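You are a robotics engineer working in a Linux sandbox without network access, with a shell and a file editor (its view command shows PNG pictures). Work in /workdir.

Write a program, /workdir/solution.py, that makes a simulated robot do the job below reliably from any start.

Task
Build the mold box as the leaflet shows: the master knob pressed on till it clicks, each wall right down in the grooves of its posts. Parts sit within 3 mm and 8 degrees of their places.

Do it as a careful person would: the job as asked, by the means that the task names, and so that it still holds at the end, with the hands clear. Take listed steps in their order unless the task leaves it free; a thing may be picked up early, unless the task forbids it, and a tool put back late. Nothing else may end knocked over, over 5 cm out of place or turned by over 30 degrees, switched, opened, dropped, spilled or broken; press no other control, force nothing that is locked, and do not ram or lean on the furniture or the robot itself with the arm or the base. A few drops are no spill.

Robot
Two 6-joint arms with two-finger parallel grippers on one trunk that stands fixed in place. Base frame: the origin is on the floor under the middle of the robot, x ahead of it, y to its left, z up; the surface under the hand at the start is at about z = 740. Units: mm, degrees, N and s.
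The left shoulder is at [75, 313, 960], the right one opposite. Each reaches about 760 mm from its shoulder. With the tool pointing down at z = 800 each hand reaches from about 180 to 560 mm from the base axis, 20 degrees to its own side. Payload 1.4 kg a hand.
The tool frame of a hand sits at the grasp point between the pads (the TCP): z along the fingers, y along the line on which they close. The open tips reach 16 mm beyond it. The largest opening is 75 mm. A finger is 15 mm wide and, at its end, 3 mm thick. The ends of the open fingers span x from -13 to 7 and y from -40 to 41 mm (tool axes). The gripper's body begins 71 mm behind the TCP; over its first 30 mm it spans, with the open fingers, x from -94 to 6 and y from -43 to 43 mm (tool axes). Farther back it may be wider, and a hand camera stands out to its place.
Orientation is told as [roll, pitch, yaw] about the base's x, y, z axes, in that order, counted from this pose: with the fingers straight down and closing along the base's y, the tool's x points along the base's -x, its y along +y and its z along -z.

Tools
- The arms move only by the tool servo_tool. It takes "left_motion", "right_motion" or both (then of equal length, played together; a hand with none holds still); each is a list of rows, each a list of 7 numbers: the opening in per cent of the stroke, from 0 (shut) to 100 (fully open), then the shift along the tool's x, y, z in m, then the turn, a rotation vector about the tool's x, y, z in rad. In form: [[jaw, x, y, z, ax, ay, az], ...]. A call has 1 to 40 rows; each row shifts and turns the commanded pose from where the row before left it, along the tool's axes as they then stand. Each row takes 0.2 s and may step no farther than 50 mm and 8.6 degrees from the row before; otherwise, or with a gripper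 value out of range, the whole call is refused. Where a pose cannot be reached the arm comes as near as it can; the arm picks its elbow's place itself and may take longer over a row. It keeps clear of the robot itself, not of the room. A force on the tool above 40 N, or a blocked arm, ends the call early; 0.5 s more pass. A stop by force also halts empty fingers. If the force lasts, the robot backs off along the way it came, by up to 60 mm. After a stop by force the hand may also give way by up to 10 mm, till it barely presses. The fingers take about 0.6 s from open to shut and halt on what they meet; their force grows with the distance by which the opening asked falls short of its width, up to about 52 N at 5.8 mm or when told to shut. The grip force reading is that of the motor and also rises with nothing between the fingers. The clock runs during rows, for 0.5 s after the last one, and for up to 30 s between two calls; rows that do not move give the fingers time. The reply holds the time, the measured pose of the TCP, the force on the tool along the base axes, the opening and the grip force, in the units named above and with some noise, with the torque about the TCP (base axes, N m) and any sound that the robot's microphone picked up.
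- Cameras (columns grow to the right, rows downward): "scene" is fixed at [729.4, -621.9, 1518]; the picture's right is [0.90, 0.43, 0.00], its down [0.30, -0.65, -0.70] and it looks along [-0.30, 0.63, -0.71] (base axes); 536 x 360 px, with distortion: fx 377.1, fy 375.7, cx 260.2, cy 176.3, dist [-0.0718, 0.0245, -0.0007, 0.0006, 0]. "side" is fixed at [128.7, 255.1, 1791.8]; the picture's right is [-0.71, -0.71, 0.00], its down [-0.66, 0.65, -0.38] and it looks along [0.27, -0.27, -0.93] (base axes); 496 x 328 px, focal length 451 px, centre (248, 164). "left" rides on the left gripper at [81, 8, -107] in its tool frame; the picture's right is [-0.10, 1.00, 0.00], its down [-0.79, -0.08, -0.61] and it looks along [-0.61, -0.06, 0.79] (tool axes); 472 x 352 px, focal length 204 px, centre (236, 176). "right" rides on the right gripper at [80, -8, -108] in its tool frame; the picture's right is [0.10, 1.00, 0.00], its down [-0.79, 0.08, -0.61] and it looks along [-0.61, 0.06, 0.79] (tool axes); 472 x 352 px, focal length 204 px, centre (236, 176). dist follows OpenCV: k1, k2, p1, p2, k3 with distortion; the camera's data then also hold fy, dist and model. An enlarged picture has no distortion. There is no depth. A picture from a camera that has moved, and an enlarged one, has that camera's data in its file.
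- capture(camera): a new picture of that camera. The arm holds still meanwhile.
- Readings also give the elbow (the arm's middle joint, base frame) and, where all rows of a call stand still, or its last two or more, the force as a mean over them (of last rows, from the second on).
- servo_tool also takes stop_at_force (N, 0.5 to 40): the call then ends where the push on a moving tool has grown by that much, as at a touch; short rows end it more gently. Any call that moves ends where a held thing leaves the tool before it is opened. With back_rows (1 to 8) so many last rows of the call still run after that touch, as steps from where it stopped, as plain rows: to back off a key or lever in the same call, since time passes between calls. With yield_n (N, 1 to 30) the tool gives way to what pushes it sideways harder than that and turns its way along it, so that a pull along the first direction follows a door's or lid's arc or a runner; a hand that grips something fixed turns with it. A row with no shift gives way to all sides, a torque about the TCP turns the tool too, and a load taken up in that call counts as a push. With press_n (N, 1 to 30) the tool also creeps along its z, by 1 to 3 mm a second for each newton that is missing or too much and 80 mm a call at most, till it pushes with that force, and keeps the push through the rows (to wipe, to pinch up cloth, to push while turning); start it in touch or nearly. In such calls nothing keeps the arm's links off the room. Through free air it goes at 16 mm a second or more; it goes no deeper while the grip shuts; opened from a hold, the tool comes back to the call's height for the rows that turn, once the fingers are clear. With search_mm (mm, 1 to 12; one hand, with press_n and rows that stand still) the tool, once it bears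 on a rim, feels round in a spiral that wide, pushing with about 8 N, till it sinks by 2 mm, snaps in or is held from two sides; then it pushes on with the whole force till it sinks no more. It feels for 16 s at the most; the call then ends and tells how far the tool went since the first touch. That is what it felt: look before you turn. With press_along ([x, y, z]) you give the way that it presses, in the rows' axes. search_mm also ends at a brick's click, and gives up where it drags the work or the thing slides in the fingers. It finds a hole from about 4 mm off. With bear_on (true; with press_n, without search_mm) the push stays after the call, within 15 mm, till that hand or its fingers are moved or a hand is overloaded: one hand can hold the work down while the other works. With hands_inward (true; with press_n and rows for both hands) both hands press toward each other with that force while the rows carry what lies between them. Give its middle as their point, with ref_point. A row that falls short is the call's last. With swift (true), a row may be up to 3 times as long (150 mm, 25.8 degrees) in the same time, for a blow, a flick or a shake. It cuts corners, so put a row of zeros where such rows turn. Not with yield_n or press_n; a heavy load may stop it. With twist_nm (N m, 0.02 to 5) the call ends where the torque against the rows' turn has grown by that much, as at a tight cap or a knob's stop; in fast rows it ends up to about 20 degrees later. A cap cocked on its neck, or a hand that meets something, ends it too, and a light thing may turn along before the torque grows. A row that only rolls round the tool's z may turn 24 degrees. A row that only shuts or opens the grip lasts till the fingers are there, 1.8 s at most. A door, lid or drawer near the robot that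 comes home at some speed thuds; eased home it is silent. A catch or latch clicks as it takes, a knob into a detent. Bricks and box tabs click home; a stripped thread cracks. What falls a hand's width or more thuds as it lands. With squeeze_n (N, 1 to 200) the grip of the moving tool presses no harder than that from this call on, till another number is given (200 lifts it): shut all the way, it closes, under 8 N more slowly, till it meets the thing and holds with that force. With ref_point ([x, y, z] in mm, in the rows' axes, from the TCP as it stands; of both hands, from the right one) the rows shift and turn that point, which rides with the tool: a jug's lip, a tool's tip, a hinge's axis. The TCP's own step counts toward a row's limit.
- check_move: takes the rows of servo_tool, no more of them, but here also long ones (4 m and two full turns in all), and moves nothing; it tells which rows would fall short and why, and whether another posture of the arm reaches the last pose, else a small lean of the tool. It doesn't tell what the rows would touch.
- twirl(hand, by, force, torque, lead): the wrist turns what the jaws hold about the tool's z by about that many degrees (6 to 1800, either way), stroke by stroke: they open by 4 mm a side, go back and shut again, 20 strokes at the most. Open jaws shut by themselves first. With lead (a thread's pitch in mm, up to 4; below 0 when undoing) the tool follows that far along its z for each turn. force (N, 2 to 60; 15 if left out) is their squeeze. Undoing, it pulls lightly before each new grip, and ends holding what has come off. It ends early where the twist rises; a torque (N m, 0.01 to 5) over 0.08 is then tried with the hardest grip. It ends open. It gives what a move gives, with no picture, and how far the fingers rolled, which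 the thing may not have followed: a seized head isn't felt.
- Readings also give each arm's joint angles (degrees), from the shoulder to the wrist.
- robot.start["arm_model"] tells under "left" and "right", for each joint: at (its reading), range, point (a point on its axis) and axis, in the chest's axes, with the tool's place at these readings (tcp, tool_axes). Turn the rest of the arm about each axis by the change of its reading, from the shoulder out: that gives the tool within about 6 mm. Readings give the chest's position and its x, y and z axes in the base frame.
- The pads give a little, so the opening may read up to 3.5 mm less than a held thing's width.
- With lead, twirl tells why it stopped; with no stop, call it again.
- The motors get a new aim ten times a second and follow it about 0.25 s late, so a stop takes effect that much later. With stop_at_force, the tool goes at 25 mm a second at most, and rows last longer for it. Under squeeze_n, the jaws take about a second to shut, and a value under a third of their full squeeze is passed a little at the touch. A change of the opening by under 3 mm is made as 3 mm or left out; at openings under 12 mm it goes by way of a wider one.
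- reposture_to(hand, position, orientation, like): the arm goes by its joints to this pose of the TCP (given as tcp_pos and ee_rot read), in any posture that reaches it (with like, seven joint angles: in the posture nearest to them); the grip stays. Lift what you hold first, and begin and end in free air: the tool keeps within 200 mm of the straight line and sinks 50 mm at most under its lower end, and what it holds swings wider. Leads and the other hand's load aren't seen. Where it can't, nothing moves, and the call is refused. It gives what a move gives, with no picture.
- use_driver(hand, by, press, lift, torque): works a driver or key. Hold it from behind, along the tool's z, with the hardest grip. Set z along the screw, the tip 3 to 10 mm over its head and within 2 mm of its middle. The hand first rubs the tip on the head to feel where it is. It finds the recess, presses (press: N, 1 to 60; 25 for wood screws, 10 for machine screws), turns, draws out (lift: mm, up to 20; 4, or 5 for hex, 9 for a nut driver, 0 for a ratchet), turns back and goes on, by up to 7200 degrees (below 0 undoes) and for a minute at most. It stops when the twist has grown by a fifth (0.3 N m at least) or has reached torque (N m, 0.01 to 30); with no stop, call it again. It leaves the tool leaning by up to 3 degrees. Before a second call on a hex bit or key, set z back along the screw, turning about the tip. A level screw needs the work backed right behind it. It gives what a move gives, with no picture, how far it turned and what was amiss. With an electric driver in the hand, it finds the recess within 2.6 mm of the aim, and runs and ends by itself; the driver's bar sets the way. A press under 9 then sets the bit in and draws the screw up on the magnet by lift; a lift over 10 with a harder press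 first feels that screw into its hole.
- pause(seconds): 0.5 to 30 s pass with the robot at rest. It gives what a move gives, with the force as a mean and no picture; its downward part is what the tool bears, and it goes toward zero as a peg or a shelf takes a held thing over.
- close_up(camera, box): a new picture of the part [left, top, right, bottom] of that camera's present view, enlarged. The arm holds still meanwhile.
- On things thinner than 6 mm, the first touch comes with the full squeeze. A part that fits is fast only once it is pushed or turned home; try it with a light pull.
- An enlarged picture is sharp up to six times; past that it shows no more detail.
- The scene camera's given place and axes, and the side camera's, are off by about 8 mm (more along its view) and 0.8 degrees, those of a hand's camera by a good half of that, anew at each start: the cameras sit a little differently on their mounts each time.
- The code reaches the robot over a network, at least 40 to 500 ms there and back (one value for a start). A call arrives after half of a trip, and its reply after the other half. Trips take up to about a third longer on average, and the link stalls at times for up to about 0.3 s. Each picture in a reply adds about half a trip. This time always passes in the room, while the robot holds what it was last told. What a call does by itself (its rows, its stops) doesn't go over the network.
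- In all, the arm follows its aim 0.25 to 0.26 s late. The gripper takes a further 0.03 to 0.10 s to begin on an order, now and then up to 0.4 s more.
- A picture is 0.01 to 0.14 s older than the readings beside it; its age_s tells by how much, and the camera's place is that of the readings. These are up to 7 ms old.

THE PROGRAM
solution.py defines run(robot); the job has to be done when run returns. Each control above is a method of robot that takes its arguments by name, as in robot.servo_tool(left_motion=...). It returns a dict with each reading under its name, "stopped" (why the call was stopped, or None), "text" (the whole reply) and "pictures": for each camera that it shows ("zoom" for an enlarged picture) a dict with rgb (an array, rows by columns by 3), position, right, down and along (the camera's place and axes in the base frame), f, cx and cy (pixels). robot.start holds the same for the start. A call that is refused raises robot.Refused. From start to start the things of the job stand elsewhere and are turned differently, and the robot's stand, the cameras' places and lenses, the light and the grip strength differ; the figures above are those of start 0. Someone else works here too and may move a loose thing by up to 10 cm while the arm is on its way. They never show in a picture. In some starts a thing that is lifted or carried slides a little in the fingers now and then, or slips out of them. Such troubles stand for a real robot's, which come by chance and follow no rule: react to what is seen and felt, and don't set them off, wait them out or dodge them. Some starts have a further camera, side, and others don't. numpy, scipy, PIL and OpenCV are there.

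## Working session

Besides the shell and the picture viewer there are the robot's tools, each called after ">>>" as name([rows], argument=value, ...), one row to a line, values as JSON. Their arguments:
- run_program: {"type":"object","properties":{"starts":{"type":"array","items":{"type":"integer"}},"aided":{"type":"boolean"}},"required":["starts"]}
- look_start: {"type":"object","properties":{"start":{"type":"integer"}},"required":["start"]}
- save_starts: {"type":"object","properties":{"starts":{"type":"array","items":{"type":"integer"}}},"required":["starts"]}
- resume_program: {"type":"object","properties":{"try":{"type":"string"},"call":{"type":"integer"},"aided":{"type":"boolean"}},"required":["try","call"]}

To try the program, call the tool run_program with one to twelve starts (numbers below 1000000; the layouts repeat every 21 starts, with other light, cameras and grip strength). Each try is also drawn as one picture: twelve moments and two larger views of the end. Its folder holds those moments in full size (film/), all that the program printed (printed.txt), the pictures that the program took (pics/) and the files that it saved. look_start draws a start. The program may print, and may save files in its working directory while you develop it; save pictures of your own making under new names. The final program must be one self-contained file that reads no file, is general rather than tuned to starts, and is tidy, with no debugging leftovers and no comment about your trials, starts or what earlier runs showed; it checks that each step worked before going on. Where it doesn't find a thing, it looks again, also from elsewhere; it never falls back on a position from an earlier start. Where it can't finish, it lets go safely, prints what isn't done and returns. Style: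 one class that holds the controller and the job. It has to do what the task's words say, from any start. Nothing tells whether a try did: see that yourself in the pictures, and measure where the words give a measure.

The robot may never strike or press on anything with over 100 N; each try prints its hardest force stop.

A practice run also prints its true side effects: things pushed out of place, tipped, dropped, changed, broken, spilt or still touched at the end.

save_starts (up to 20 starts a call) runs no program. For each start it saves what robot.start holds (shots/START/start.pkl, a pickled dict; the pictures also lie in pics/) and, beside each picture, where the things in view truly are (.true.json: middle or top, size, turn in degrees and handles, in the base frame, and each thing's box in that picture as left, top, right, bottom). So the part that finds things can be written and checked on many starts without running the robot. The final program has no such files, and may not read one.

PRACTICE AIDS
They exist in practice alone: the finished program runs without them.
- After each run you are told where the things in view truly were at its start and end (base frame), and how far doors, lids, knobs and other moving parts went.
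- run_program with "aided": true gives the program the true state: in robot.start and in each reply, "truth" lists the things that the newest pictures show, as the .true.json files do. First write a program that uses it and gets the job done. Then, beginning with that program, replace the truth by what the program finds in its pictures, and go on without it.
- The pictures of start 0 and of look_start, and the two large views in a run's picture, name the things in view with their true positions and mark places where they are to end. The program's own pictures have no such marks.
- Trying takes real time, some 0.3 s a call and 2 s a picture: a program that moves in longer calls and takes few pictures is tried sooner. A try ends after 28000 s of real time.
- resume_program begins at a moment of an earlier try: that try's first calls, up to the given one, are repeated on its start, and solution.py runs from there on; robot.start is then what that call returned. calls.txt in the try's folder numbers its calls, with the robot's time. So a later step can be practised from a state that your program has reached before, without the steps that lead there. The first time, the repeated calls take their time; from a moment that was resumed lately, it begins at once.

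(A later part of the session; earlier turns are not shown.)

```bash
cd /workdir && cat src/c_vision.py src/d_models.py
```

```text
# ---------------------------------------------------------------------------
# Pictures: colours, projecting, and fitting a shape's edges to them.
# ---------------------------------------------------------------------------

View = namedtuple("View", "tones pose f centre")
Fit = namedtuple("Fit", "pose information support count")


def camera_pose(picture):
    axes = np.c_[picture["right"], picture["down"], picture["along"]]
    return pose_of(picture["position"], Rotation.from_matrix(axes).as_matrix())


def view_of(picture, pose, grey):
    """A picture with its camera's pose, smoothed and scaled so that grey reads 100."""
    tones = cv2.GaussianBlur(picture["rgb"].astype(np.float32), (0, 0), 0.7)
    centre = np.array([picture["cx"], picture["cy"]]) - 0.5
    return View(tones * np.float32(100 / grey), pose, picture["f"], centre)


def tint_of(view, colour):
    """From 0 to 1, how well each pixel has the colour."""
    red, green, blue = np.moveaxis(view.tones / (view.tones.sum(2, keepdims=True) + 30), 2, 0)
    if colour == "blue":
        level = (blue - red - 0.08) / 0.16
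    elif colour == "red":
        level = (red - green - 0.17) / 0.12
    elif colour == "wood":
        level = np.minimum((green - blue - 0.03) / 0.06, (0.27 - red + green) / 0.06)
    elif colour == "green":
        level = (green - red - 0.01) / 0.04
    elif colour == "white":
        level = (view.tones.min(axis=2) - 125) / 50
    else:
        level = (110 - view.tones.mean(axis=2)) / 90
    return np.clip(level, 0, 1)


def project(view, points):
    local = apply(inverse(view.pose), points)
    return view.f * local[..., :2] / np.maximum(local[..., 2:], 1e-3) + view.centre


def in_frame(view, pixels, border=0.0):
    size = np.array(view.tones.shape[1::-1]) - 1
    return ((pixels >= border) & (pixels <= size - border)).all(axis=-1)


def sample(image, pixels):
    flat = pixels.reshape(len(pixels), -1, 2).astype(np.float32)
    values = [cv2.remap(image, flat[first:first + 30000], None, cv2.INTER_LINEAR,
                        borderMode=cv2.BORDER_REPLICATE) for first in range(0, len(flat), 30000)]
    return np.concatenate(values).reshape(pixels.shape[:-1] + image.shape[2:])


def edge_points(view, shape, screens, spacing=5.0):
    """Points on the visible creases and outlines of a shape.

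    Returns the points, their pixels, the edges' normals in the picture (on an
    outline they point away from the shape) and which points are on an outline.
    """
    eye = view.pose[:3, 3]
    first, last, one, two = shape.edges.transpose(1, 0, 2)
    front_one, front_two = (np.sum(face * (eye - first), axis=1) > 0 for face in (one, two))
    outline = front_one != front_two
    crease = front_one & front_two & (np.sum(one * two, axis=1) < 0.5)
    ahead = np.minimum((first - eye) @ view.pose[:3, 2], (last - eye) @ view.pose[:3, 2]) > 15
    run = project(view, last) - project(view, first)
    length = np.linalg.norm(run, axis=1)
    counts = np.clip(np.round(length / spacing), 1, 120).astype(int)
    counts *= (outline | crease) & ahead & (length > 0.7)
    edge = np.repeat(np.arange(len(counts)), counts)
    share = (np.arange(len(edge)) - (np.cumsum(counts) - counts)[edge] + 0.5) / counts[edge]
    points = first[edge] + share[:, None] * (last - first)[edge]
    pixels = project(view, points)
    keep = in_frame(view, pixels, 4)
    keep[keep] = ~hidden(points[keep], eye, np.concatenate([shape.solids, screens.solids]))
    edge, points, pixels = edge[keep], points[keep], pixels[keep]
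    normals = run[edge][:, ::-1] * [1, -1] / length[edge, None]
    outward = project(view, points + 0.1 * (one + two)[edge]) - pixels
    normals *= np.where(np.sum(outward * normals, axis=1) < 0, -1, 1)[:, None]
    return points, pixels, normals, outline[edge]


def edge_offsets(image, pixels, normals, span):
    """For each pixel, how far along its normal the likeliest edge lies, and how clear it is.

    In an image of tones any step in colour is an edge; in a tint, only a fall.
    """
    steps = np.arange(-np.ceil(span) - 2, np.ceil(span) + 2.1, 0.5)
    tangents = normals[:, ::-1] * [1, -1]
    line = pixels[:, None] + steps[:, None] * normals[:, None]
    profile = sum(sample(image, line + side * tangents[:, None]) for side in range(-2, 3)) / 5
    if image.ndim == 3:
        slope = np.linalg.norm(profile[:, 2:] - profile[:, :-2], axis=2)
        contrast = slope[:, 1:-1] / (profile[:, 2:-2].mean(axis=2) + 30)
    else:
        slope = np.maximum(profile[:, :-2] - profile[:, 2:], 0)
        contrast = slope[:, 1:-1] / 2
    before, here, after = slope[:, :-2], slope[:, 1:-1], slope[:, 2:]
    peak = (here >= before) & (here > after) & (contrast > 0.03)
    places = steps[2:-2]
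    merit = peak * np.sqrt(np.minimum(contrast, 0.4)) * np.exp(-(places / span) ** 2)
    rows, best = np.arange(len(pixels)), merit.argmax(axis=1)
    a, b, c = before[rows, best], here[rows, best], after[rows, best]
    offsets = places[best] + 0.25 * (a - c) / np.minimum(a - 2 * b + c, -1e-6)
    clear = np.where(merit[rows, best] > 0, np.minimum(contrast[rows, best] / 0.1, 1), 0)
    return np.where(clear > 0, offsets, span), clear


def edge_rates(view, points, normals, origin):
    """How fast each edge point moves along its normal, in pixels, as its shape is nudged."""
    local = apply(inverse(view.pose), points)
    depth = local[:, 2:]
    along = -np.sum(normals * local[:, :2], axis=1, keepdims=True) / depth
    rates = (np.c_[normals, along] * view.f / depth) @ view.pose[:3, :3].T
    return np.c_[rates, np.cross(points - origin, rates)]


def fit_shape(views, shape, pose, belief, screens=NOTHING, spans=(5, 3, 2, 1.5), colour=None):
    """The pose at which the shape's edges lie on those in the views.

    belief is the expected pose with its information matrix, screens are things
    that may stand in front of the shape, and spans are how many pixels each
    round searches. With a colour, only the outline of that tint is fitted.
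    """
    images = [tint_of(view, colour) if colour else view.tones for view in views]
    fit = Fit(pose, np.zeros((6, 6)), 0.0, 0)
    for span in spans:
        found = []
        for view, image in zip(views, images):
            points, pixels, normals, outline = edge_points(view, placed(shape, pose), screens)
            used = outline | (colour is None)
            if used.any():
                found.append((edge_rates(view, points[used], normals[used], pose[:3, 3]),
                              *edge_offsets(image, pixels[used], normals[used], span)))
        if not found:
            return Fit(pose, np.zeros((6, 6)), 0.0, 0)
        rates, offsets, clear = map(np.concatenate, zip(*found))
        pull, step = belief[1] @ difference(belief[0], pose), np.zeros(6)
        for scale in span * np.array([1.0, 0.7, 0.5, 0.35, 0.3, 0.3]):
            misses = offsets - rates @ step
            weights = clear / (1 + (misses / scale) ** 2) ** 2 / max(1.0, span / 2) ** 2
            information = (rates.T * weights) @ rates
            step = np.linalg.solve(information + belief[1], rates.T @ (weights * offsets) + pull)
        pose = nudged(pose, step)
        agree = (np.abs(offsets - rates @ step) < max(1.0, span / 2)) & (clear > 0)
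        fit = Fit(pose, information, agree.mean(), len(agree))
    return fit


def believed(pose, mm, degrees):
    """A belief that something lies at pose, give or take so much along and about each axis."""
    sigma = np.r_[np.broadcast_to(mm, 3), np.radians(np.broadcast_to(degrees, 3))]
    return pose, np.diag(sigma ** -2.0)


def slide_to_match(view, shape, pose, colour, reach, screens=NOTHING):
    """The shift across the view, of up to reach pixels, that lays a shape's outline on a tint's."""
    points, pixels, normals, outline = edge_points(view, placed(shape, pose), screens)
    if outline.sum() < 5:
        return np.zeros(3)
    stride = max(1.0, reach / 15)
    every = max(1, outline.sum() // 80)
    pixels, normals = pixels[outline][::every], normals[outline][::every]
    soft = cv2.GaussianBlur(tint_of(view, colour), (0, 0), stride)
    steps = np.arange(-reach, reach + 0.1, stride)
    shifts = np.stack(np.meshgrid(steps, steps), axis=-1).reshape(-1, 2)
    grid, across = pixels[:, None] + shifts, 1.5 * stride * normals[:, None]
    score = (sample(soft, grid - across) - sample(soft, grid + across)).mean(axis=0)
    best = np.argmax(score * (1 - 0.15 * np.sum(shifts ** 2, axis=1) / reach ** 2))
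    depth = (points.mean(axis=0) - view.pose[:3, 3]) @ view.pose[:3, 2]
    return view.pose[:3, :2] @ shifts[best] * depth / view.f


def merit_of(fit):
    return (fit.support - 0.5) * fit.count


def best_fit(view, kind, guesses, mm, degrees, screens, reach):
    """The best fit of a thing from any of the guesses, each up to reach pixels off."""
    rough = []
    for guess, shape in product(guesses, kind.outlines):
        belief = believed(guess, mm, degrees)
        pose = shifted(guess, slide_to_match(view, shape, guess, kind.colour, reach, screens))
        rough.append((fit_shape([view], shape, pose, belief, screens, (12, 8, 5, 3), kind.colour),
                      belief))
    least = max(fit.support for fit, _ in rough) - 0.2
    return max((fit_shape([view], kind.shape, fit.pose, belief, screens, (4, 3, 2, 1.5))
                for fit, belief in rough if fit.support >= least), key=merit_of)


def sweep(view, tint, kind, places, rests, screens):
    """The likeliest pose of a thing, on one of the places and in one of the rests, with its score."""
    soft = cv2.blur(tint, (7, 7))
    best = (0.0, None)
    for rest in rests:
        core, rim = (apply(rest, points) for points in kind.probes)
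        pixels = project(view, places + core.mean(axis=0))
        likely = places[in_frame(view, pixels) & (sample(soft, pixels) > 0.2)]
        likely = likely[~hidden(likely + core.mean(axis=0), view.pose[:3, 3], screens.solids)]
        if len(likely):
            inner, outer = project(view, likely[:, None] + core), project(view, likely[:, None] + rim)
            score = ((sample(tint, inner) * in_frame(view, inner)).mean(axis=1)
                     - sample(tint, outer).mean(axis=1))
            if score.max() > best[0]:
                best = (score.max(), shifted(rest, likely[score.argmax()]))
    return best


def blank(view, tint, points):
    """Clears the tint where the body that the points span is seen."""
    if (apply(inverse(view.pose), points)[:, 2] > 10).all():
        cv2.fillConvexPoly(tint, cv2.convexHull(np.int32(np.round(project(view, points)))), 0)


def shown_share(view, kind, pose, screens):
    """How much of a thing's colour shows where it should; None if it is out of sight."""
    points = apply(pose, kind.probes[0])
    pixels = project(view, points)
    open_to_view = in_frame(view, pixels) & ~hidden(points, view.pose[:3, 3], screens.solids)
    if open_to_view.mean() < 0.5:
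        return None
    return sample(tint_of(view, kind.colour), pixels[open_to_view]).mean()


def table_grid(step, far):
    x, y = np.meshgrid(np.arange(240, far, step), np.arange(-620, 620, step))
    return np.c_[x.ravel(), y.ravel(), np.full(x.size, TABLE)]

# ---------------------------------------------------------------------------
# The things of the job and the hand. A thing's origin is the middle of its
# foot; the plate's is the middle of its top.
# ---------------------------------------------------------------------------

TABLE = 740.0
PLATE_HEIGHT = 10.5
PEG_X, PEG_Y, PEG_HEIGHT, PIN_HEIGHT = 40.0, 52.0, 16.5, 10.5
POST_HEIGHT = 50.0
SLOT_FLOOR, HOLDER_HEIGHT = 4.0, 16.0


@dataclass(eq=False)
class Kind:
    name: str
    shape: Shape
    colour: str
    low: np.ndarray
    high: np.ndarray
    outlines: list
    probes: tuple


def kind_of(name, shape, colour, size, bottom=0.0, lit_part=None, probes=None):
    """A kind of thing.

    In the shade its colour may show on the lit part alone. The probes are
    points that have its colour, and points around it that do not.
    """
    half = np.array(size) / 2
    middle = UP * (bottom + half[2])
    if probes is None:
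        grid = np.array(list(product((-1, -0.5, 0, 0.5, 1), repeat=3)))
        core = middle + 0.6 * half * np.array(list(product((-1, 0, 1), repeat=3)))
        probes = (core[clearances(core, shape.solids).min(axis=1) < 0],
                  middle + grid[(np.abs(grid) == 1).sum(axis=1) >= 2] * (1.05 * half + 8))
    return Kind(name, shape, colour, middle - half, middle + half,
                [shape, lit_part] if lit_part else [shape], probes)


def plate_shape():
    peg = loft(ring(square(3.5), 0), ring(square(3.5), PEG_HEIGHT - 1.8),
               ring(square(2.3), PEG_HEIGHT))
    pin = lathe((3.7, 0), (3.7, PIN_HEIGHT - 1.5), (2.6, PIN_HEIGHT))
    tabs = [box(-12, 12, y, y + 22, -PLATE_HEIGHT, 3.8 - PLATE_HEIGHT) for y in (74, -96)]
    pegs = [placed(peg, pose_of((x, y, 0))) for x in (PEG_X, -PEG_X) for y in (PEG_Y, -PEG_Y)]
    return joined([box(-62, 62, -74, 74, -PLATE_HEIGHT, 0), pin] + tabs + pegs)


def post_shape(half=11.0, groove=2.5, back=6.5):
    """A post has grooves in its +x and +y faces."""
    outline = np.array([[-half, -half], [half, -half], [half, -groove], [back, -groove],
                        [back, groove], [half, groove], [half, half], [groove, half],
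                        [groove, back], [-groove, back], [-groove, half], [-half, half]])
    pieces = [(-half, back, -half, back), (-half, half, -half, -groove),
              (-half, -groove, -half, half), (groove, half, groove, half)]
    return Shape(loft_edges([ring(outline, 0), ring(outline, POST_HEIGHT)]),
                 joined(box(*piece, 0, POST_HEIGHT) for piece in pieces).solids)


def knob_shape():
    return joined([lathe((12, 0), (12, 12)), lathe((20.5, 12), (20.5, 26)),
                   lathe((19, 26), (15, 27.8), (9, 29.2), (2, 30))])


def leaflet_kind(half=210.0, depth=96.5, ridge=38.0, top=265.0):
    """The leaflet faces -x and leans back; it is known by its foot."""
    shape = loft(ring(rectangle(-depth, depth, -half, half), 0),
                 ring(rectangle(ridge, ridge + 1, -half, half), top))
    along = np.linspace(12 - half, half - 12, 9)
    face = [(z * (depth + ridge) / top - depth, y, z) for y in along for z in (12, 30)]
    table = [(-depth - 15, y, 0) for y in along]
    table += [(x - depth, y, 0) for x in (5, 15, 25, 35) for y in (half + 30, -half - 30)]
    return kind_of("leaflet", shape, "white", (2 * depth, 2 * half, top),
                   probes=(np.array(face), np.array(table)))


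PLATE = kind_of("plate", plate_shape(), "white", (124, 148, PLATE_HEIGHT), -PLATE_HEIGHT,
                lit_part=box(-62, 62, -74, 74, -0.2, 0))
LEAFLET = leaflet_kind()
HOLDER = kind_of("holder", box(-56, 56, -82, 82, 0, HOLDER_HEIGHT), "wood",
                 (112, 164, HOLDER_HEIGHT))
KNOB = kind_of("knob", knob_shape(), "red", (41, 41, 30))
POST = kind_of("post", post_shape(), "blue", (22, 22, POST_HEIGHT))
LONG_WALL = kind_of("long wall", box(-45, 45, -2, 2, 0, 50), "green", (90, 4, 50))
SHORT_WALL = kind_of("short wall", box(-33, 33, -2, 2, 0, 50), "green", (66, 4, 50))
SLOTS = ((-66, LONG_WALL), (-22, SHORT_WALL), (22, LONG_WALL), (66, SHORT_WALL))

FULL_OPENING = 75.0
FINGER_RINGS = ((-68, -94, 4.0, 27.0), (-45, -60.8, 3.07, 19.6), (-6.7, -24.2, 0.08, 4.75),
                (16, -6.6, 0.0, 1.87))


def finger_rings(opening, side):
    """A finger's cross-sections from its root to its tip, in the tool's frame."""
    return [ring(rectangle(back, 7, *sorted(side * (opening / 2 + np.array([inner, outer])))), z)
            for z, back, inner, outer in FINGER_RINGS]


def hand_shape(opening):
    """The gripper; only the fingers' ends are known well enough to have edges."""
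    fingers = [finger_rings(opening, side) for side in (1, -1)]
    edges = np.concatenate([loft_edges(rings[1:]) for rings in fingers])
    pieces = [loft(*rings[at:at + 2]) for rings in fingers for at in range(3)]
    return Shape(edges[edges[:, :2, 2].max(axis=1) > -40],
                 joined(pieces + [box(-94, 9, -50, 50, -170, -62)]).solids)


def lattice(low, high, step):
    """Points on the faces of a box."""
    axes = [np.linspace(a, b, int(np.ceil((b - a) / step)) + 1) for a, b in zip(low, high)]
    points = np.array(list(product(*axes)))
    return points[((points == low) | (points == high)).any(axis=1)]


def hand_points(opening):
    """Points over the fingers, and over the rest of the hand with its camera."""
    fingers = []
    for side in (1, -1):
        rings = np.array(finger_rings(opening, side))
        for first, last, count in zip(rings[:-1], rings[1:], (2, 5, 5)):
            for section in np.linspace(first, last, count + 1)[1:]:
                across = int(np.ptp(section[:, 0]) / 10) + 2
                fingers += [np.linspace(section[0], section[1], across),
                            np.linspace(section[3], section[2], across)]
    body = [lattice((-94, -62, -105), (9, 62, -68), 22), lattice((-85, -42, -210), (0, 42, -125), 45),
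            lattice((62, -28, -135), (102, 28, -92), 22), lattice((15, -8, -125), (60, 8, -100), 25)]
    return np.vstack(fingers), np.vstack(body)
```

```bash
cd /workdir && cat src/e_control.py src/f_see.py
```

```text
# ---------------------------------------------------------------------------
# The controller and the job.
# ---------------------------------------------------------------------------

# An arm's errors: six joint offsets, six sags per N m, and a nudge of its camera about the TCP.
ERROR_MEAN = np.r_[np.zeros(6), np.radians([0, 0, 0.2, 0.1, 0.3, 0]), np.zeros(6)]
ERROR_SPREAD = np.r_[np.radians([2.5] * 6 + [0.01, 0.1, 0.1, 0.2, 0.3, 0.1]), [0.7] * 3,
                     np.radians([0.5] * 3)]
MODEL_SPREAD = np.r_[[0.3] * 3, np.radians([0.08] * 3)]
BACKLASH = np.radians(0.1)


@dataclass(eq=False)
class Thing:
    kind: Kind
    pose: np.ndarray
    on: "Thing"


class Setback(Exception):
    """A step did not work."""


class MoldBox:
    """Builds the mold box with two soft arms, by what their hand cameras see."""

    def __init__(self, robot):
        self.robot, self.reply = robot, robot.start
        self.arms = [self.new_arm("right", -1), self.new_arm("left", 1)]
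        self.plate = None
        self.things = []
        self.sightings = []

    def new_arm(self, name, side):
        start = self.robot.start
        chest = pose_of(start["chest position"], np.array(start["chest axes"]).T)
        x, y, _ = start["arm_model"][name]["point"][0]
        picture = start["pictures"][name]
        arm = SimpleNamespace(name=name, side=side, root=upright(apply(chest, (x, y, 0))),
                              errors=ERROR_MEAN.copy(), jaw=FULL_OPENING, held=None, hold=None)
        arm.aim = self.reading(arm)
        arm.told_mount = arm.mount = inverse(arm.aim) @ camera_pose(picture)
        arm.grey = np.full(3, 100.0)
        arm.frame = view_of(picture, arm.mount, arm.grey)
        return arm

    # -- Where a hand is ----------------------------------------------------

    def reading(self, arm):
        """The tool's pose as the motors tell it."""
        turn = Rotation.from_euler("xyz", self.reply[arm.name + "_ee_rot"], degrees=True)
        return pose_of(self.reply[arm.name + "_tcp_pos"], turn.as_matrix() @ TOOL_DOWN)

    def opening(self, arm):
        return self.reply[arm.name + "_gripper_width"]

    def joint_errors(self, arm, angles):
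        return arm.errors[:6] + arm.errors[6:12] * gravity_torques(arm.root, angles)

    def tool(self, arm, reading=None):
        """The tool's true pose at a reading, by default the latest."""
        angles = backward(arm.root, self.reading(arm) if reading is None else reading)
        return forward(arm.root, angles + self.joint_errors(arm, angles))[0]

    def angles_for(self, arm, pose):
        """The motors' angles that put the tool at a true pose."""
        true = backward(arm.root, pose)
        return true - self.joint_errors(arm, true - arm.errors[:6])

    def reading_for(self, arm, pose):
        return forward(arm.root, self.angles_for(arm, pose))[0]

    def mount(self, arm):
        """The camera's true pose on the tool."""
        return nudged(np.eye(4), arm.errors[12:]) @ arm.mount

    def calibrate(self):
        """Fits both arms' errors and the plate's place to all sightings of the plate."""
        size = len(ERROR_MEAN)
        for _ in range(3):
            information = np.diag(np.r_[ERROR_SPREAD, ERROR_SPREAD, 100, 100, 1] ** -2.0)
            pull = information @ np.r_[np.concatenate([ERROR_MEAN - arm.errors
                                                       for arm in self.arms]), 0, 0, 0]
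            for seen in self.sightings:
                arm = self.arms[seen.arm]
                tool, points, axes = forward(
                    arm.root, seen.angles + arm.errors[:6] + arm.errors[6:12] * seen.torques)
                plate = tool @ self.mount(arm) @ seen.plate
                miss = difference(self.plate.pose, plate)
                joints = np.c_[np.cross(axes, plate[:3, 3] - points), axes].T
                own = tool[:3, :3].T
                shifts = np.c_[own, np.zeros((3, 3))].T
                turns = np.c_[np.cross(own, plate[:3, 3] - tool[:3, 3]), own].T
                rates = np.zeros((6, len(pull)))
                rates[:, seen.arm * size:][:, :size] = np.c_[joints, joints * seen.torques,
                                                             shifts, turns]
                rates[[0, 1, 5], [-3, -2, -1]] = -1
                weight = np.linalg.inv(seen.noise + np.outer(joints[:, 0], joints[:, 0])
                                       * BACKLASH ** 2)
                information += rates.T @ weight @ rates
                pull += rates.T @ weight @ miss
            step = np.linalg.solve(information, pull)
            for index, arm in enumerate(self.arms):
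                arm.errors = arm.errors + step[index * size:][:size]
            self.plate.pose = nudged(self.plate.pose, np.r_[step[-3:-1], 0, 0, 0, step[-1]])

    # -- Moving -------------------------------------------------------------

    def send(self, arm, aims, **options):
        """Plays one row for each aim; tells whether the arm followed to the last."""
        for first in range(0, len(aims), 40):
            rows = []
            for aim in aims[first:first + 40]:
                step = inverse(arm.aim) @ aim
                rows.append([float(value) for value in (100 * arm.jaw / FULL_OPENING,
                             *step[:3, 3] / 1000, *rotation_vector(step[:3, :3]))])
                arm.aim = aim
            self.reply = self.robot.servo_tool(**{arm.name + "_motion": rows}, **options)
            off, turned = gap(self.reading(arm), arm.aim)
            log("send", arm.name, len(rows), options, difference(self.reading(arm), arm.aim)[:3], self.reply[arm.name + "_contact_force"], self.reply["stopped"], level=1)  # DBG
            if self.reply["stopped"] or off > 15 or turned > 4:
                arm.aim = self.reading(arm)
                return False
        return True

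    def glide(self, arm, *aims, pace=20.0, **options):
        """Goes through the aims in straight lines, by at most pace mm a row."""
        path = [arm.aim]
        for aim in aims:
            start, step = path[-1], difference(aim, path[-1])
            count = int(max(gap(aim, start) / np.array([pace, 5.0]))) + 1
            path += [nudged(start, step * share) for share in np.linspace(0, 1, count + 1)[1:]]
        return self.send(arm, path[1:], **options)

    def set_jaw(self, arm, opening):
        arm.jaw = float(np.clip(opening, 0, FULL_OPENING))
        self.send(arm, [arm.aim] * 3)

    def obstacles(self, without=None):
        things = [thing for thing in self.things if thing is not without
                  and all(thing is not arm.held for arm in self.arms)]
        return [(thing.kind, self.place_of(thing)) for thing in things]

    def place_of(self, thing):
        return self.place_of(thing.on) @ thing.pose if thing.on else thing.pose

    def clearance(self, points, poses, obstacles):
        """For each pose of the points, how near they come to the table or an obstacle."""
        cloud = points @ np.swapaxes(poses[:, :3, :3], 1, 2) + poses[:, None, :3, 3]
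        nearest = cloud[..., 2] - TABLE
        for kind, pose in obstacles:
            local = apply(inverse(pose), cloud)
            close = ((local > kind.low - 30) & (local < kind.high + 45)).all(axis=2)
            nearest[close] = np.minimum(
                nearest[close], clearances(local[close], kind.shape.solids).min(axis=1))
        return nearest.min(axis=1)

    def route(self, arm, stops):
        """True poses and aims along a way through the stops, by the joints."""
        angles = np.array([np.clip(self.angles_for(arm, stop), *JOINT_LIMITS) for stop in stops])
        path = []
        for first, last in zip(angles[:-1], angles[1:]):
            way = [forward(arm.root, between)[0] for between in np.linspace(first, last, 9)]
            longest = np.max([gap(*pair) for pair in zip(way[1:], way)], axis=0)
            count = int(8 * max(longest / [30.0, 6.0])) + 1
            path += list(np.linspace(first, last, count + 1)[1:])
        aims = [forward(arm.root, between)[0] for between in path]
        return np.array([self.tool(arm, aim) for aim in aims]), aims

    def travel(self, arm, goal):
        """Takes the hand, with what it holds, over everything to a pose in free air."""
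        for other in self.arms:
            if other is not arm:
                self.park(other)
        self.fly(arm, goal)

    def fly(self, arm, goal):
        if leeway(self.angles_for(arm, goal)) < -2:
            raise Setback(f"a pose is out of the {arm.name} arm's reach")
        start = self.tool(arm, arm.aim)
        points = np.vstack(hand_points(max(arm.jaw, self.opening(arm))))
        if arm.held:
            points = np.vstack([points, apply(arm.hold, lattice(arm.held.kind.low,
                                                                arm.held.kind.high, 12))])
        obstacles = self.obstacles()
        margin = min(15.0, self.clearance(points, np.array([start, goal]), obstacles).min() - 1)
        ready = pose_of((380, 180 * arm.side, 960), tool_axes(0, 15))
        for detour, lift in product(([], [ready]), (0, 25, 50, 90, 140)):
            level = max(start[2, 3], goal[2, 3]) + lift
            high = [shifted(pose, UP * (min(level - pose[2, 3], 40 + lift))) for pose in (start, goal)]
            poses, aims = self.route(arm, [start, high[0], *detour, high[1], goal])
            if self.clearance(points, poses, obstacles).min() >= margin:
                if not self.send(arm, aims):
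                    raise Setback(f"the {arm.name} arm was stopped on its way")
                return
        raise Setback(f"no free way for the {arm.name} hand")

    def park(self, arm):
        aside = pose_of((280, 450 * arm.side, 980), tool_axes(0, 5))
        if gap(self.tool(arm), aside)[0] > 50:
            self.fly(arm, aside)

    # -- Seeing -------------------------------------------------------------

    def look(self, arm, points=None):
        """A picture from a hand, enlarged about the points if any are given."""
        if points is None:
            picture = self.robot.capture(camera=arm.name)["pictures"][arm.name]
        else:
            frame = arm.frame._replace(pose=self.tool(arm) @ self.mount(arm))
            size = np.array(frame.tones.shape[1::-1], float)
            pixels = np.clip(project(frame, points), 0, size)
            half = size * np.clip((np.ptp(pixels, axis=0) / size).max(), 1 / 6, 1) / 2
            middle = np.clip((pixels.min(axis=0) + pixels.max(axis=0)) / 2, half, size - half)
            frame_box = [float(edge) for edge in np.r_[middle - half, middle + half]]
            picture = self.robot.close_up(camera=arm.name, box=frame_box)["pictures"]["zoom"]
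        arm.seen_from = camera_pose(picture) @ inverse(arm.told_mount)
        return view_of(picture, self.tool(arm, arm.seen_from) @ self.mount(arm), arm.grey)

    def around(self, kind, pose, margin):
        return apply(pose, list(product(*zip(kind.low - margin, kind.high + margin))))

    def screens(self, arm, view, *without):
        """All that may hide something in a view, but for the things named."""
        tool = view.pose @ inverse(self.mount(arm))
        shapes = [placed(hand_shape(self.opening(arm)), tool)]
        for thing in self.things:
            if thing not in without:
                pose = tool @ arm.hold if thing is arm.held else self.place_of(thing)
                shapes.append(placed(thing.kind.shape, pose))
        return joined(shapes)

    def sight_fingers(self, arm):
        """Finds how the camera sits on the hand, and what colour it gives the table."""
        picture = self.robot.capture(camera=arm.name)["pictures"][arm.name]["rgb"]
        rows, columns = picture.shape[:2]
        arm.grey = np.median(picture[:rows // 3, columns // 8:-columns // 8], axis=(0, 1))
        hand = kind_of("hand", hand_shape(self.opening(arm)), "dark", (30, 130, 55), -30, probes=())
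        view = self.look(arm, self.around(hand, self.tool(arm), 0))
        view = view._replace(pose=arm.told_mount)
        fits = []
        for depth in (-12, -6, 0, 6, 12):
            pose = pose_of(view.pose[:3, 2] * depth)
            pose = shifted(pose, slide_to_match(view, hand.shape, pose, hand.colour, 40))
            fits.append(fit_shape([view], hand.shape, pose, believed(np.eye(4), 6, 0.3),
                                  spans=(12, 8, 5, 3, 2, 2), colour=hand.colour))
        fit = max(fits, key=merit_of)
        show("fingers", view, hand.shape, fit)  # DBG
        if fit.support < 0.6:
            return False
        arm.mount = inverse(fit.pose) @ arm.told_mount
        return True

    def note_plate(self, arm, view, fit):
        """Learns from a sighting of the plate; returns the view from where it truly was taken."""
        angles = backward(arm.root, arm.seen_from)
        noise = 4 * np.linalg.inv(fit.information + believed(fit.pose, 50, 10)[1])
        self.sightings.append(SimpleNamespace(
            arm=self.arms.index(arm), angles=angles, torques=gravity_torques(arm.root, angles),
            plate=inverse(view.pose) @ fit.pose, noise=noise + np.diag(MODEL_SPREAD ** 2)))
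        log("plate", arm.name, round(fit.support, 2), fit.count, "miss", difference(fit.pose, self.plate.pose) * [1, 1, 1, 57.3, 57.3, 57.3], "sig", np.sqrt(np.diag(noise)) * [1, 1, 1, 57.3, 57.3, 57.3], level=1)  # DBG
        self.calibrate()
        return view._replace(pose=self.plate.pose @ inverse(fit.pose) @ view.pose)

    def find_plate(self, arm):
        """The first sighting of the plate by a hand."""
        wide = self.look(arm)
        screens = self.screens(arm, wide, self.plate)
        rests = [upright(UP * PLATE_HEIGHT, yaw) for yaw in range(-90, 90, 15)]
        tint = tint_of(wide, PLATE.colour)
        for _ in range(3):
            score, rough = sweep(wide, tint, PLATE, table_grid(8, 800), rests, screens)
            if score < 0.5:
                break
            blank(wide, tint, self.around(PLATE, rough, 0))
            guesses = [shifted(rest, rough[:3, 3] * [1, 1, 0] + UP * TABLE) for rest in rests]
            fit = best_fit(wide, PLATE, guesses, 30, 6, screens, 10)
            if fit.support > 0.5:
                view = self.look(arm, self.around(PLATE, fit.pose, 25))
                fit = best_fit(view, PLATE, [fit.pose], 10, 4, screens, 6)
                show("first plate", view, PLATE.shape, fit, screens)  # DBG
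            if fit.support > 0.7:
                if self.plate is None:
                    self.plate = self.add(PLATE, upright(np.r_[fit.pose[:2, 3], TABLE + PLATE_HEIGHT],
                                                         yaw_of(fit.pose)))
                if abs(wrapped(yaw_of(fit.pose) - yaw_of(self.plate.pose))) > 90:
                    fit = fit._replace(pose=fit.pose @ upright((0, 0, 0), 180))
                self.note_plate(arm, view, fit)
                return True
        return False

    def sight_plate(self, arm, rough=False):
        """A view of the plate from where it truly was taken, or None."""
        view = self.look(arm, self.around(PLATE, self.plate.pose, 25 if rough else 12))
        screens = self.screens(arm, view, self.plate)
        belief = believed(self.plate.pose, 4, 1)
        fit = fit_shape([view], PLATE.shape, self.plate.pose, belief, screens, (6, 4, 3, 2, 1.5))
        if rough or fit.support < 0.75:
            fit = max(fit, best_fit(view, PLATE, [self.plate.pose], 15, 3, screens, 30), key=merit_of)
        show("plate", view, PLATE.shape, fit, screens)  # DBG
        return self.note_plate(arm, view, fit) if fit.support > 0.65 and fit.count > 40 else None

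    def add(self, kind, pose, on=None):
        """Puts a thing on the map; its pose counts from the thing it is on, if any."""
        self.things.append(Thing(kind, pose, on))
        return self.things[-1]

    def forget(self, thing):
        self.things = [other for other in self.things if thing not in (other, other.on)]

    def known(self, kind):
        return [thing for thing in self.things if thing.kind is kind]

    def viewpoint(self, arm, target, yaw, tilt, distance):
        """A tool pose, within reach or None, whose camera sees the target beside the fingers."""
        axes = tool_axes(yaw, tilt)
        ray = np.array([-0.3, 0, 0.954])
        pose = pose_of(target - axes @ (arm.mount[:3, 3] + distance * ray), axes)
        return pose if leeway(self.angles_for(arm, pose)) > 2 else None

    def lookouts(self, arm):
        """Poses high over the near part of the table."""
        poses = [pose_of((x, y * arm.side, z), tool_axes(-yaw * arm.side, tilt))
                 for x, y, z, yaw, tilt in ((400, 150, 1040, 15, 18), (430, 150, 1050, 15, 40),
                                            (340, 300, 990, 0, 3), (450, 330, 1040, 0, 25),
                                            (370, 60, 980, 35, 5), (400, 400, 1020, -25, 15))]
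        return [pose for pose in poses if leeway(self.angles_for(arm, pose)) > 0]

    def learn_arm(self, arm):
        """Calibrates an arm on the plate, from far and from near."""
        for pose in self.lookouts(arm):
            self.travel(arm, pose)
            if self.sight_fingers(arm) and self.find_plate(arm):
                break
        else:
            raise Setback(f"the {arm.name} hand does not see the plate")
        away = self.plate.pose[:2, 3] - arm.root[:2, 3]
        heading, seen = np.degrees(np.arctan2(away[1], away[0])), 0
        for turn, tilt, distance in ((0, 25, 330), (40, 25, 310), (0, 35, 280), (-40, 25, 310),
                                     (0, 5, 330), (75, 15, 330), (-75, 15, 330)):
            pose = self.viewpoint(arm, self.plate.pose[:3, 3], heading + turn, tilt, distance)
            if pose is not None:
                self.travel(arm, pose)
                seen += self.sight_plate(arm, rough=True) is not None
        if seen < 2:
            raise Setback(f"the {arm.name} arm could not be calibrated")
        for pose in self.lookouts(arm)[1::-1]:
            self.travel(arm, pose)
            if not self.known(LEAFLET):
                self.find_leaflet(arm)
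            self.scan(arm)
```

```bash
cd /workdir && cat src/g_map.py src/z_run.py; for f in build.py common.py dev.py devtail.py ed.py replay.py; do echo "--- $f"; cat tools/$f; done; ls exp runs
```

```text
    # -- Keeping the map ----------------------------------------------------

    def find_leaflet(self, arm):
        wide = self.look(arm)
        screens = self.screens(arm, wide)
        rests = [upright((0, 0, 0), yaw) for yaw in range(-60, 61, 5)]
        score, rough = sweep(wide, tint_of(wide, LEAFLET.colour), LEAFLET, table_grid(12, 1000),
                             rests, screens)
        if score > 0.7:
            fit = best_fit(wide, LEAFLET, [rough], (30, 30, 3), (0.7, 0.7, 10), screens, 20)
            show("leaflet", wide, LEAFLET.shape, fit, screens)  # DBG
            if fit.support > 0.6 and fit.count > 80:
                self.add(LEAFLET, upright(np.r_[fit.pose[:2, 3], TABLE], yaw_of(fit.pose)))

    def examine(self, arm, kind, guesses, mm, degrees, *without):
        """A close look at a thing on the table; its fit, or None if it is not there."""
        view = self.look(arm, self.around(kind, guesses[0], 10 + mm))
        screens = self.screens(arm, view, *without)
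        depth = np.linalg.norm(guesses[0][:3, 3] - view.pose[:3, 3])
        fit = best_fit(view, kind, guesses, (mm, mm, 1 + depth / 150), (0.7, 0.7, degrees), screens,
                       mm * view.f / depth)
        shown = shown_share(view, kind, fit.pose, screens) or 0.0
        show(f"{kind.name} {shown:.2f}", view, kind.shape, fit, screens)  # DBG
        return fit if fit.support > 0.55 and fit.count > 30 and shown > 0.7 else None

    def standing(self, pose):
        return upright(np.r_[pose[:2, 3], TABLE], yaw_of(pose))

    def scan(self, arm):
        """Brings the map up to date with what a hand sees from where it is."""
        wide = self.look(arm)
        for kind, count in ((HOLDER, 1), (KNOB, 1), (POST, 4)):
            tint = tint_of(wide, kind.colour)
            for thing in self.known(kind):
                pose = self.tool(arm) @ arm.hold if thing is arm.held else self.place_of(thing)
                shown = shown_share(wide, kind, pose, self.screens(arm, wide, thing))
                if shown is not None and shown < 0.25 and not thing.on and thing is not arm.held:
                    log("gone", kind.name, pose[:3, 3], shown)  # DBG
                    self.forget(thing)
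                else:
                    blank(wide, tint, self.around(kind, pose, 4))
            for _ in range(count + 2):
                if len(self.known(kind)) == count or not self.find(arm, kind, wide, tint):
                    break

    def find(self, arm, kind, wide, tint):
        """Examines the likeliest spot for a thing and rules it out; False if there is none."""
        yaws = {HOLDER: range(0, 180, 15), POST: range(0, 360, 15), KNOB: range(0, 45, 15)}[kind]
        rests = [upright((0, 0, 0), yaw) for yaw in yaws]
        score, rough = sweep(wide, tint, kind, table_grid(8 if kind is HOLDER else 4, 790),
                             rests if kind is HOLDER else rests[:1], self.screens(arm, wide))
        if score < 0.35:
            return False
        fit = self.examine(arm, kind, [shifted(rest, rough[:3, 3]) for rest in rests], 12, 10)
        blank(wide, tint, self.around(kind, fit.pose if fit else rough, 2))
        if fit:
            log("found", kind.name, fit.pose[:3, 3], yaw_of(fit.pose), round(score, 2), round(fit.support, 2))  # DBG
            thing = self.add(kind, self.standing(fit.pose))
            if kind is HOLDER:
                self.fill_holder(arm, thing)
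        return True

    def fill_holder(self, arm, holder):
        """Finds which way round the holder stands, and which walls are in it."""
        view = self.look(arm, self.around(HOLDER, shifted(holder.pose, UP * 20), 25))
        screens = self.screens(arm, view)
        ways = []
        for turn in (0, 180):
            pose = holder.pose @ upright((0, 0, 0), turn)
            pose = fit_shape([view], HOLDER.shape, pose, believed(pose, 4, 1), NOTHING, (6, 4, 2)).pose
            fits = []
            for y, kind in SLOTS:
                guess = pose @ pose_of((0, y, SLOT_FLOOR))
                fits.append(fit_shape([view], kind.shape, guess, believed(guess, 1, 1),
                                      joined([screens, placed(HOLDER.shape, pose)]), (3, 2)))
                show(f"in holder {turn}", view, kind.shape, fits[-1], screens)  # DBG
            ways.append((sum(map(merit_of, fits)), turn, fits))
        _, turn, fits = max(ways, key=lambda way: way[0])
        log("holder ways", [(round(w[0]), [round(float(f.support), 2) for f in w[2]]) for w in ways])  # DBG
        holder.pose = holder.pose @ upright((0, 0, 0), turn)
        for (y, kind), fit in zip(SLOTS, fits):
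            if fit.support > 0.4:
                self.add(kind, pose_of((0, y, SLOT_FLOOR)), holder)

    def all_found(self):
        return all(len(self.known(kind)) >= count for kind, count in
                   ((KNOB, 1), (POST, 4), (LONG_WALL, 2), (SHORT_WALL, 2)))

    def survey(self):
        """Looks from one lookout after another until every part is on the map."""
        for arm in self.arms[::-1]:
            for pose in self.lookouts(arm):
                if self.all_found():
                    return
                self.travel(arm, pose)
                self.scan(arm)

    def build(self):
        for arm in self.arms:
            self.learn_arm(arm)
        self.survey()
        for t in self.things: log("map", t.kind.name, self.place_of(t)[:3, 3] - self.plate.pose[:3, 3], yaw_of(self.place_of(t)))
        log(self.plate.pose[:3, 3], yaw_of(self.plate.pose))


def run(robot):
    MoldBox(robot).build()
--- build.py
import sys,glob
final='final' in sys.argv
extra=[a for a in sys.argv[1:] if a.endswith('.py')]
t=''.join(open(n).read() for n in sorted(glob.glob('/workdir/src/[a-z]_*.py')))
if final: t=''.join(l for l in t.splitlines(True) if not l.rstrip().endswith('# DBG'))
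else: t+=''.join('\n'+open(e).read() for e in extra)+open('/workdir/tools/devtail.py').read()
open('/workdir/solution.py','w').write(t); compile(t,'solution.py','exec'); print(len(t.splitlines()),'lines')
--- common.py
import pickle, json, glob, numpy as np, cv2
def load(i): return pickle.load(open(f'/workdir/shots/{i}/start.pkl','rb'))
def truth(i):
    th={}
    for f in glob.glob(f'/workdir/shots/{i}/pics/*.true.json'):
        for t in json.load(open(f))['things']:
            th[(t['name'],tuple(t['centre']))]=t
    return [t for k,t in sorted(th.items())]
def proj(p,X):
    X=np.atleast_2d(X)-np.array(p['position'])
    x=X@np.array(p['right']);y=X@np.array(p['down']);z=X@np.array(p['along'])
    x=x/z;y=y/z
    if 'dist' in p:
        k1,k2,p1,p2,k3=p['dist'];r=x*x+y*y;g=1+k1*r+k2*r*r+k3*r**3
        x,y=x*g+2*p1*x*y+p2*(r+2*x*x),y*g+p1*(r+2*y*y)+2*p2*x*y
    return np.c_[x*p['f']+p['cx'],y*p.get('fy',p['f'])+p['cy']]
def topview(p,z=750,x0=200,x1=900,y0=-650,y1=550,s=1.0):
    xs=np.arange(x1,x0,-1/s);ys=np.arange(y1,y0,-1/s)
    X,Y=np.meshgrid(xs,ys,indexing='ij')
    uv=proj(p,np.c_[X.ravel(),Y.ravel(),np.full(X.size,z)]).astype(np.float32).reshape(*X.shape,2)
    return cv2.remap(p['rgb'],uv[...,0],uv[...,1],cv2.INTER_LINEAR)
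--- dev.py
import sys,glob,pickle,json,os,time
sys.path.insert(0,'/workdir/tools')
for _n in sorted(glob.glob('/workdir/src/[a-d]_*.py')): exec(compile(open(_n).read(),_n,'exec'),globals())
np.set_printoptions(precision=2,suppress=True,linewidth=200)
def rgb_of(view): return np.clip(view.tones*0.95,0,255).astype(np.uint8)
def overlay(view,shape,screens=NOTHING,s=2,col=(0,255,0),im=None):
    if im is None: im=cv2.resize(rgb_of(view),None,fx=s,fy=s,interpolation=cv2.INTER_CUBIC)
    _,px,_,_=edge_points(view,shape,screens,spacing=3)
    for u in px: cv2.circle(im,tuple(int(round(v)) for v in (u+0.5)*s-0.5),1 if s>1.5 else 0,col,-1)
    return im
def sheet(ims,cols,out='/workdir/tmp/a.png',labels=None):
    H=max(i.shape[0] for i in ims);W=max(i.shape[1] for i in ims); o=[]
    for k,i in enumerate(ims):
        c=np.zeros((H,W,3),np.uint8); c[:i.shape[0],:i.shape[1]]=i
        if labels: cv2.putText(c,str(labels[k]),(4,16),0,0.5,(255,255,0),1)
        o.append(c)
    while len(o)%cols: o.append(o[0]*0)
    cv2.imwrite(out,np.vstack([np.hstack(o[k:k+cols]) for k in range(0,len(o),cols)])[...,::-1])
def pics(run): return pickle.load(open(glob.glob(f'/workdir/runs/{run}')[0]+'/pics.pkl','rb'))
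def V(p,grey=100): return view_of(p,camera_pose(p),np.ones(3)*grey)
def readpose(r,h): return pose_of(r[h+'_tcp_pos'],Rotation.from_euler('xyz',r[h+'_ee_rot'],degrees=True).as_matrix()@TOOL_DOWN)
--- devtail.py


import pickle as _pickle, traceback as _traceback, time as _time
np.set_printoptions(precision=2, suppress=True, linewidth=220)
STORE = {}; _LOG = []; _CALLS = []; _SHOWN = []; REPLAY = False
def log(*a, level=0):
    _LOG.append(f"{level} [{len(_CALLS)}] " + " ".join(str(np.round(x, 2)) if isinstance(x, float) else str(x) for x in a))
def show(name, view, shape, fit, screens=NOTHING):
    log("fit", name, round(float(fit.support), 2), fit.count, level=2)
    if REPLAY: _SHOWN.append((len(_CALLS), name, view, shape, fit, screens))
class _Recorder:
    def __init__(s, robot):
        s._r = robot; s.start = robot.start; s.Refused = robot.Refused
    def __getattr__(s, name):
        def call(**kw):
            try: r = getattr(s._r, name)(**kw)
            except s.Refused as e:
                _CALLS.append((name, kw, str(e))); raise
            _CALLS.append((name, kw, r)); return r
        return call
_real_run = run
def run(robot):
    t0 = _time.process_time()
    try: _real_run(_Recorder(robot))
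    except Exception:
        log(_traceback.format_exc()); print("EXC", _traceback.format_exc()[-160:])
    log("cpu", _time.process_time() - t0)
    if not REPLAY:
        _pickle.dump((dict(robot.start), _CALLS), open("calls.pkl", "wb"))
        _pickle.dump({k: (tuple(tuple(x) if isinstance(x, View) else x for x in v) if isinstance(v, tuple) else v) for k, v in STORE.items()}, open("store.pkl", "wb"))
        open("log.txt", "w").write("\n".join(_LOG) + "\n")
--- ed.py
def sub(f,a,b):
    f='/workdir/src/'+f if '/' not in f else f
    s=open(f).read(); assert s.count(a)==1,(f,a[:60],s.count(a)); open(f,'w').write(s.replace(a,b))
def cut(f,a,b,new):
    """replace from a up to (not including) b (or the end)"""
    f='/workdir/src/'+f if '/' not in f else f
    s=open(f).read(); assert s.count(a)==1,(f,a,s.count(a)); i=s.index(a); j=len(s) if b is None else s.index(b,i+1); open(f,'w').write(s[:i]+new+s[j:])
--- replay.py
"""replay(run, own=True, upto=None): runs that run's solution (or the current one) on its recorded replies."""
import sys; sys.path.insert(0,'/workdir/tools')
from dev import *
class End(BaseException): pass
class Fake:
    class Refused(Exception): pass
    def __init__(s,start,calls,upto): s.start=start; s.calls=calls[:upto]; s.i=0
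    def __getattr__(s,name):
        def call(**kw):
            if s.i>=len(s.calls) or s.calls[s.i][0]!=name: raise End(s.i)
            r=s.calls[s.i][2]; s.i+=1
            if isinstance(r,str): raise s.Refused(r)
            return r
        return call
def rundir(run): return sorted(glob.glob(f'/workdir/runs/*{run}'))[-1]
def replay(run,own=True,upto=None,patch=None):
    d=rundir(run); start,calls=pickle.load(open(d+'/calls.pkl','rb'))
    g={}; f=d+'/solution.py' if own else '/workdir/solution.py'; exec(compile(open(f).read(),f,'exec'),g); g['REPLAY']=True
    init=g['MoldBox'].__init__
    def keep(self,robot): g['job']=self; init(self,robot)
    g['MoldBox'].__init__=keep
    if patch: patch(g)
    try: g['run'](Fake(start,calls,upto))
    except End as e: print('replay ended at call',e,'of',len(calls))
    return g
def draw(shown,cols=4,s=1.0,plain=False):
    sheet([cv2.resize(rgb_of(v),None,fx=s,fy=s,interpolation=cv2.INTER_CUBIC) if plain else overlay(v,placed(sh,f.pose),scr,s=s) for i,n,v,sh,f,scr in shown],cols,labels=[f'{i} {n} {f.support:.2f} {f.count}' for i,n,v,sh,f,scr in shown])
if __name__=='__main__':
    # replay.py RUN FIRST LAST [name filter] [cols] [scale]
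    a=sys.argv; g=replay(a[1],upto=int(a[3])+1)
    sh=[x for x in g['_SHOWN'] if int(a[2])<=x[0]<=int(a[3]) and (len(a)<5 or any(k in x[1] for k in a[4].split(',')))]
    print(len(sh),'fits'); draw(sh[-16:],int(a[5]) if len(a)>5 else 4,float(a[6]) if len(a)>6 else 1.0)
exp:
base.py
e1.py
e2.py
e3.py
e4.py
e5.py
e6.py
m1.py
m2.py
m3.py
m4.py
m5.py

runs:
002_start0
004_start0
005_start0
006_start0
007_start0
007_start14
007_start4
007_start9
008_start6
009_start0
009_start1
009_start11
009_start13
009_start16
009_start17
009_start18
009_start19
009_start20
009_start3
009_start5
009_start7
010_start11
010_start19
011_start11
011_start19
012_start11
012_start19
```

View /workdir/start0/pics/000_scene.png

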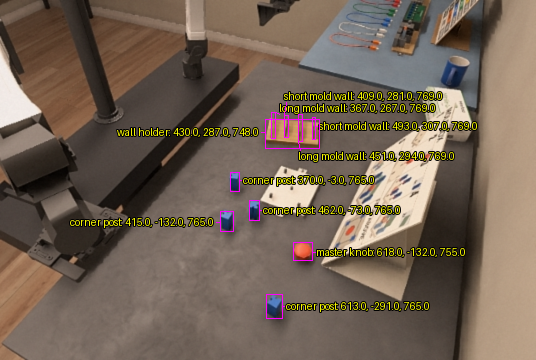

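```bash
cd /workdir && cat runs/012_start11/log.txt | grep -v "^2" | grep -v send | head -60; ls runs/012_start11 runs/012_start11/pics | head -40; cat runs/012_start11/calls.txt | tail -3
```

```text
1 [5] plate right 0.87 383 miss [ 0.    0.   -9.96  1.63  2.56 -0.04] sig [0.46 0.32 0.93 0.36 0.34 0.17]
1 [7] plate right 0.93 414 miss [-1.45  2.07  0.38  0.2   0.05  0.16] sig [0.39 0.18 0.53 0.25 0.25 0.16]
1 [9] plate right 0.91 450 miss [ 1.07 -1.57  1.28  0.03 -0.24 -0.11] sig [0.23 0.36 0.52 0.21 0.28 0.12]
1 [11] plate right 0.92 475 miss [ 0.89  0.43  0.48  0.07 -0.24 -0.01] sig [0.34 0.15 0.32 0.15 0.17 0.13]
1 [13] plate right 0.96 427 miss [ 1.75  0.2   0.82  0.3  -0.05  0.11] sig [0.32 0.12 0.39 0.22 0.19 0.15]
0 [19] found post [ 705.16 -312.98  734.77] 39.17 0.8 0.88
0 [22] found holder [474.73 170.76 739.66] 59.11 0.91 0.86
0 [23] holder ways [(8, [0.64, 0.46, 0.41, 0.65]), (54, [0.95, 0.81, 0.5, 0.71])]
0 [25] found post [ 446.01 -188.2   736.42] -39.19 0.86 0.94
0 [26] found post [ 537.65 -259.84  736.95] -80.5 0.8 0.97
1 [32] plate left 0.97 404 miss [-4.36 12.14 -7.01  0.55  0.61  1.23] sig [0.45 0.51 0.87 0.24 0.28 0.13]
1 [34] plate left 0.96 408 miss [-3.23 -3.97  2.91 -0.5   0.06  0.04] sig [0.37 0.26 0.57 0.23 0.27 0.14]
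1 [36] plate left 0.96 417 miss [ 0.09  0.77 -1.1  -0.3   0.58 -0.03] sig [0.32 0.13 0.39 0.24 0.2  0.16]
1 [38] plate left 0.92 481 miss [ 0.56  0.43  1.07 -0.39  0.05  0.32] sig [0.31 0.19 0.35 0.14 0.18 0.11]
1 [40] plate left 0.94 416 miss [-0.98 -0.74 -1.45 -0.3   0.36 -0.1 ] sig [0.12 0.33 0.45 0.2  0.27 0.11]
0 [47] found knob [ 641.17 -181.48  742.35] 30.99 0.59 0.57
0 [48] found post [ 541.97 -505.63  734.24] -11.04 0.83 0.93
0 [48] map plate [0. 0. 0.] -0.06
0 [48] map leaflet [ 316.8  -134.83  -10.5 ] 1.5
0 [48] map post [ 185.53 -262.15  -10.5 ] 39.17
0 [48] map holder [-44.9 221.6 -10.5] -120.89
0 [48] map long wall [-101.54  255.48   -6.5 ] -120.89
0 [48] map short wall [-63.78 232.89  -6.5 ] -120.89
0 [48] map long wall [-26.02 210.31  -6.5 ] -120.89
0 [48] map short wall [ 11.74 187.72  -6.5 ] -120.89
0 [48] map post [ -73.63 -137.36  -10.5 ] -39.19
0 [48] map post [  18.01 -209.    -10.5 ] -80.5
0 [48] map knob [ 121.53 -130.64  -10.5 ] 30.99
0 [48] map post [  22.33 -454.79  -10.5 ] -11.04
0 [48] [519.63 -50.84 750.5 ] -0.06
0 [48] cpu 10.76
runs/012_start11:
calls.pkl
calls.txt
film
film.png
log.txt
pics
printed.txt
solution.py
store.pkl

runs/012_start11/pics:
000_left.json
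000_left.png
000_right.json
000_right.png
000_scene.json
000_scene.png
000_side.json
000_side.png
002_right.json
002_right.png
003_zoom.json
003_zoom.png
004_right.json
004_right.png
005_zoom.json
005_zoom.png
008_zoom.json
008_zoom.png
010_zoom.json
010_zoom.png
013_zoom.json
013_zoom.png
015_zoom.json
015_zoom.png
018_right.json
018_right.png
019_right.json
019_right.png
46 53.6 s capture
47 53.7 s close_up
48 53.9 s close_up
```

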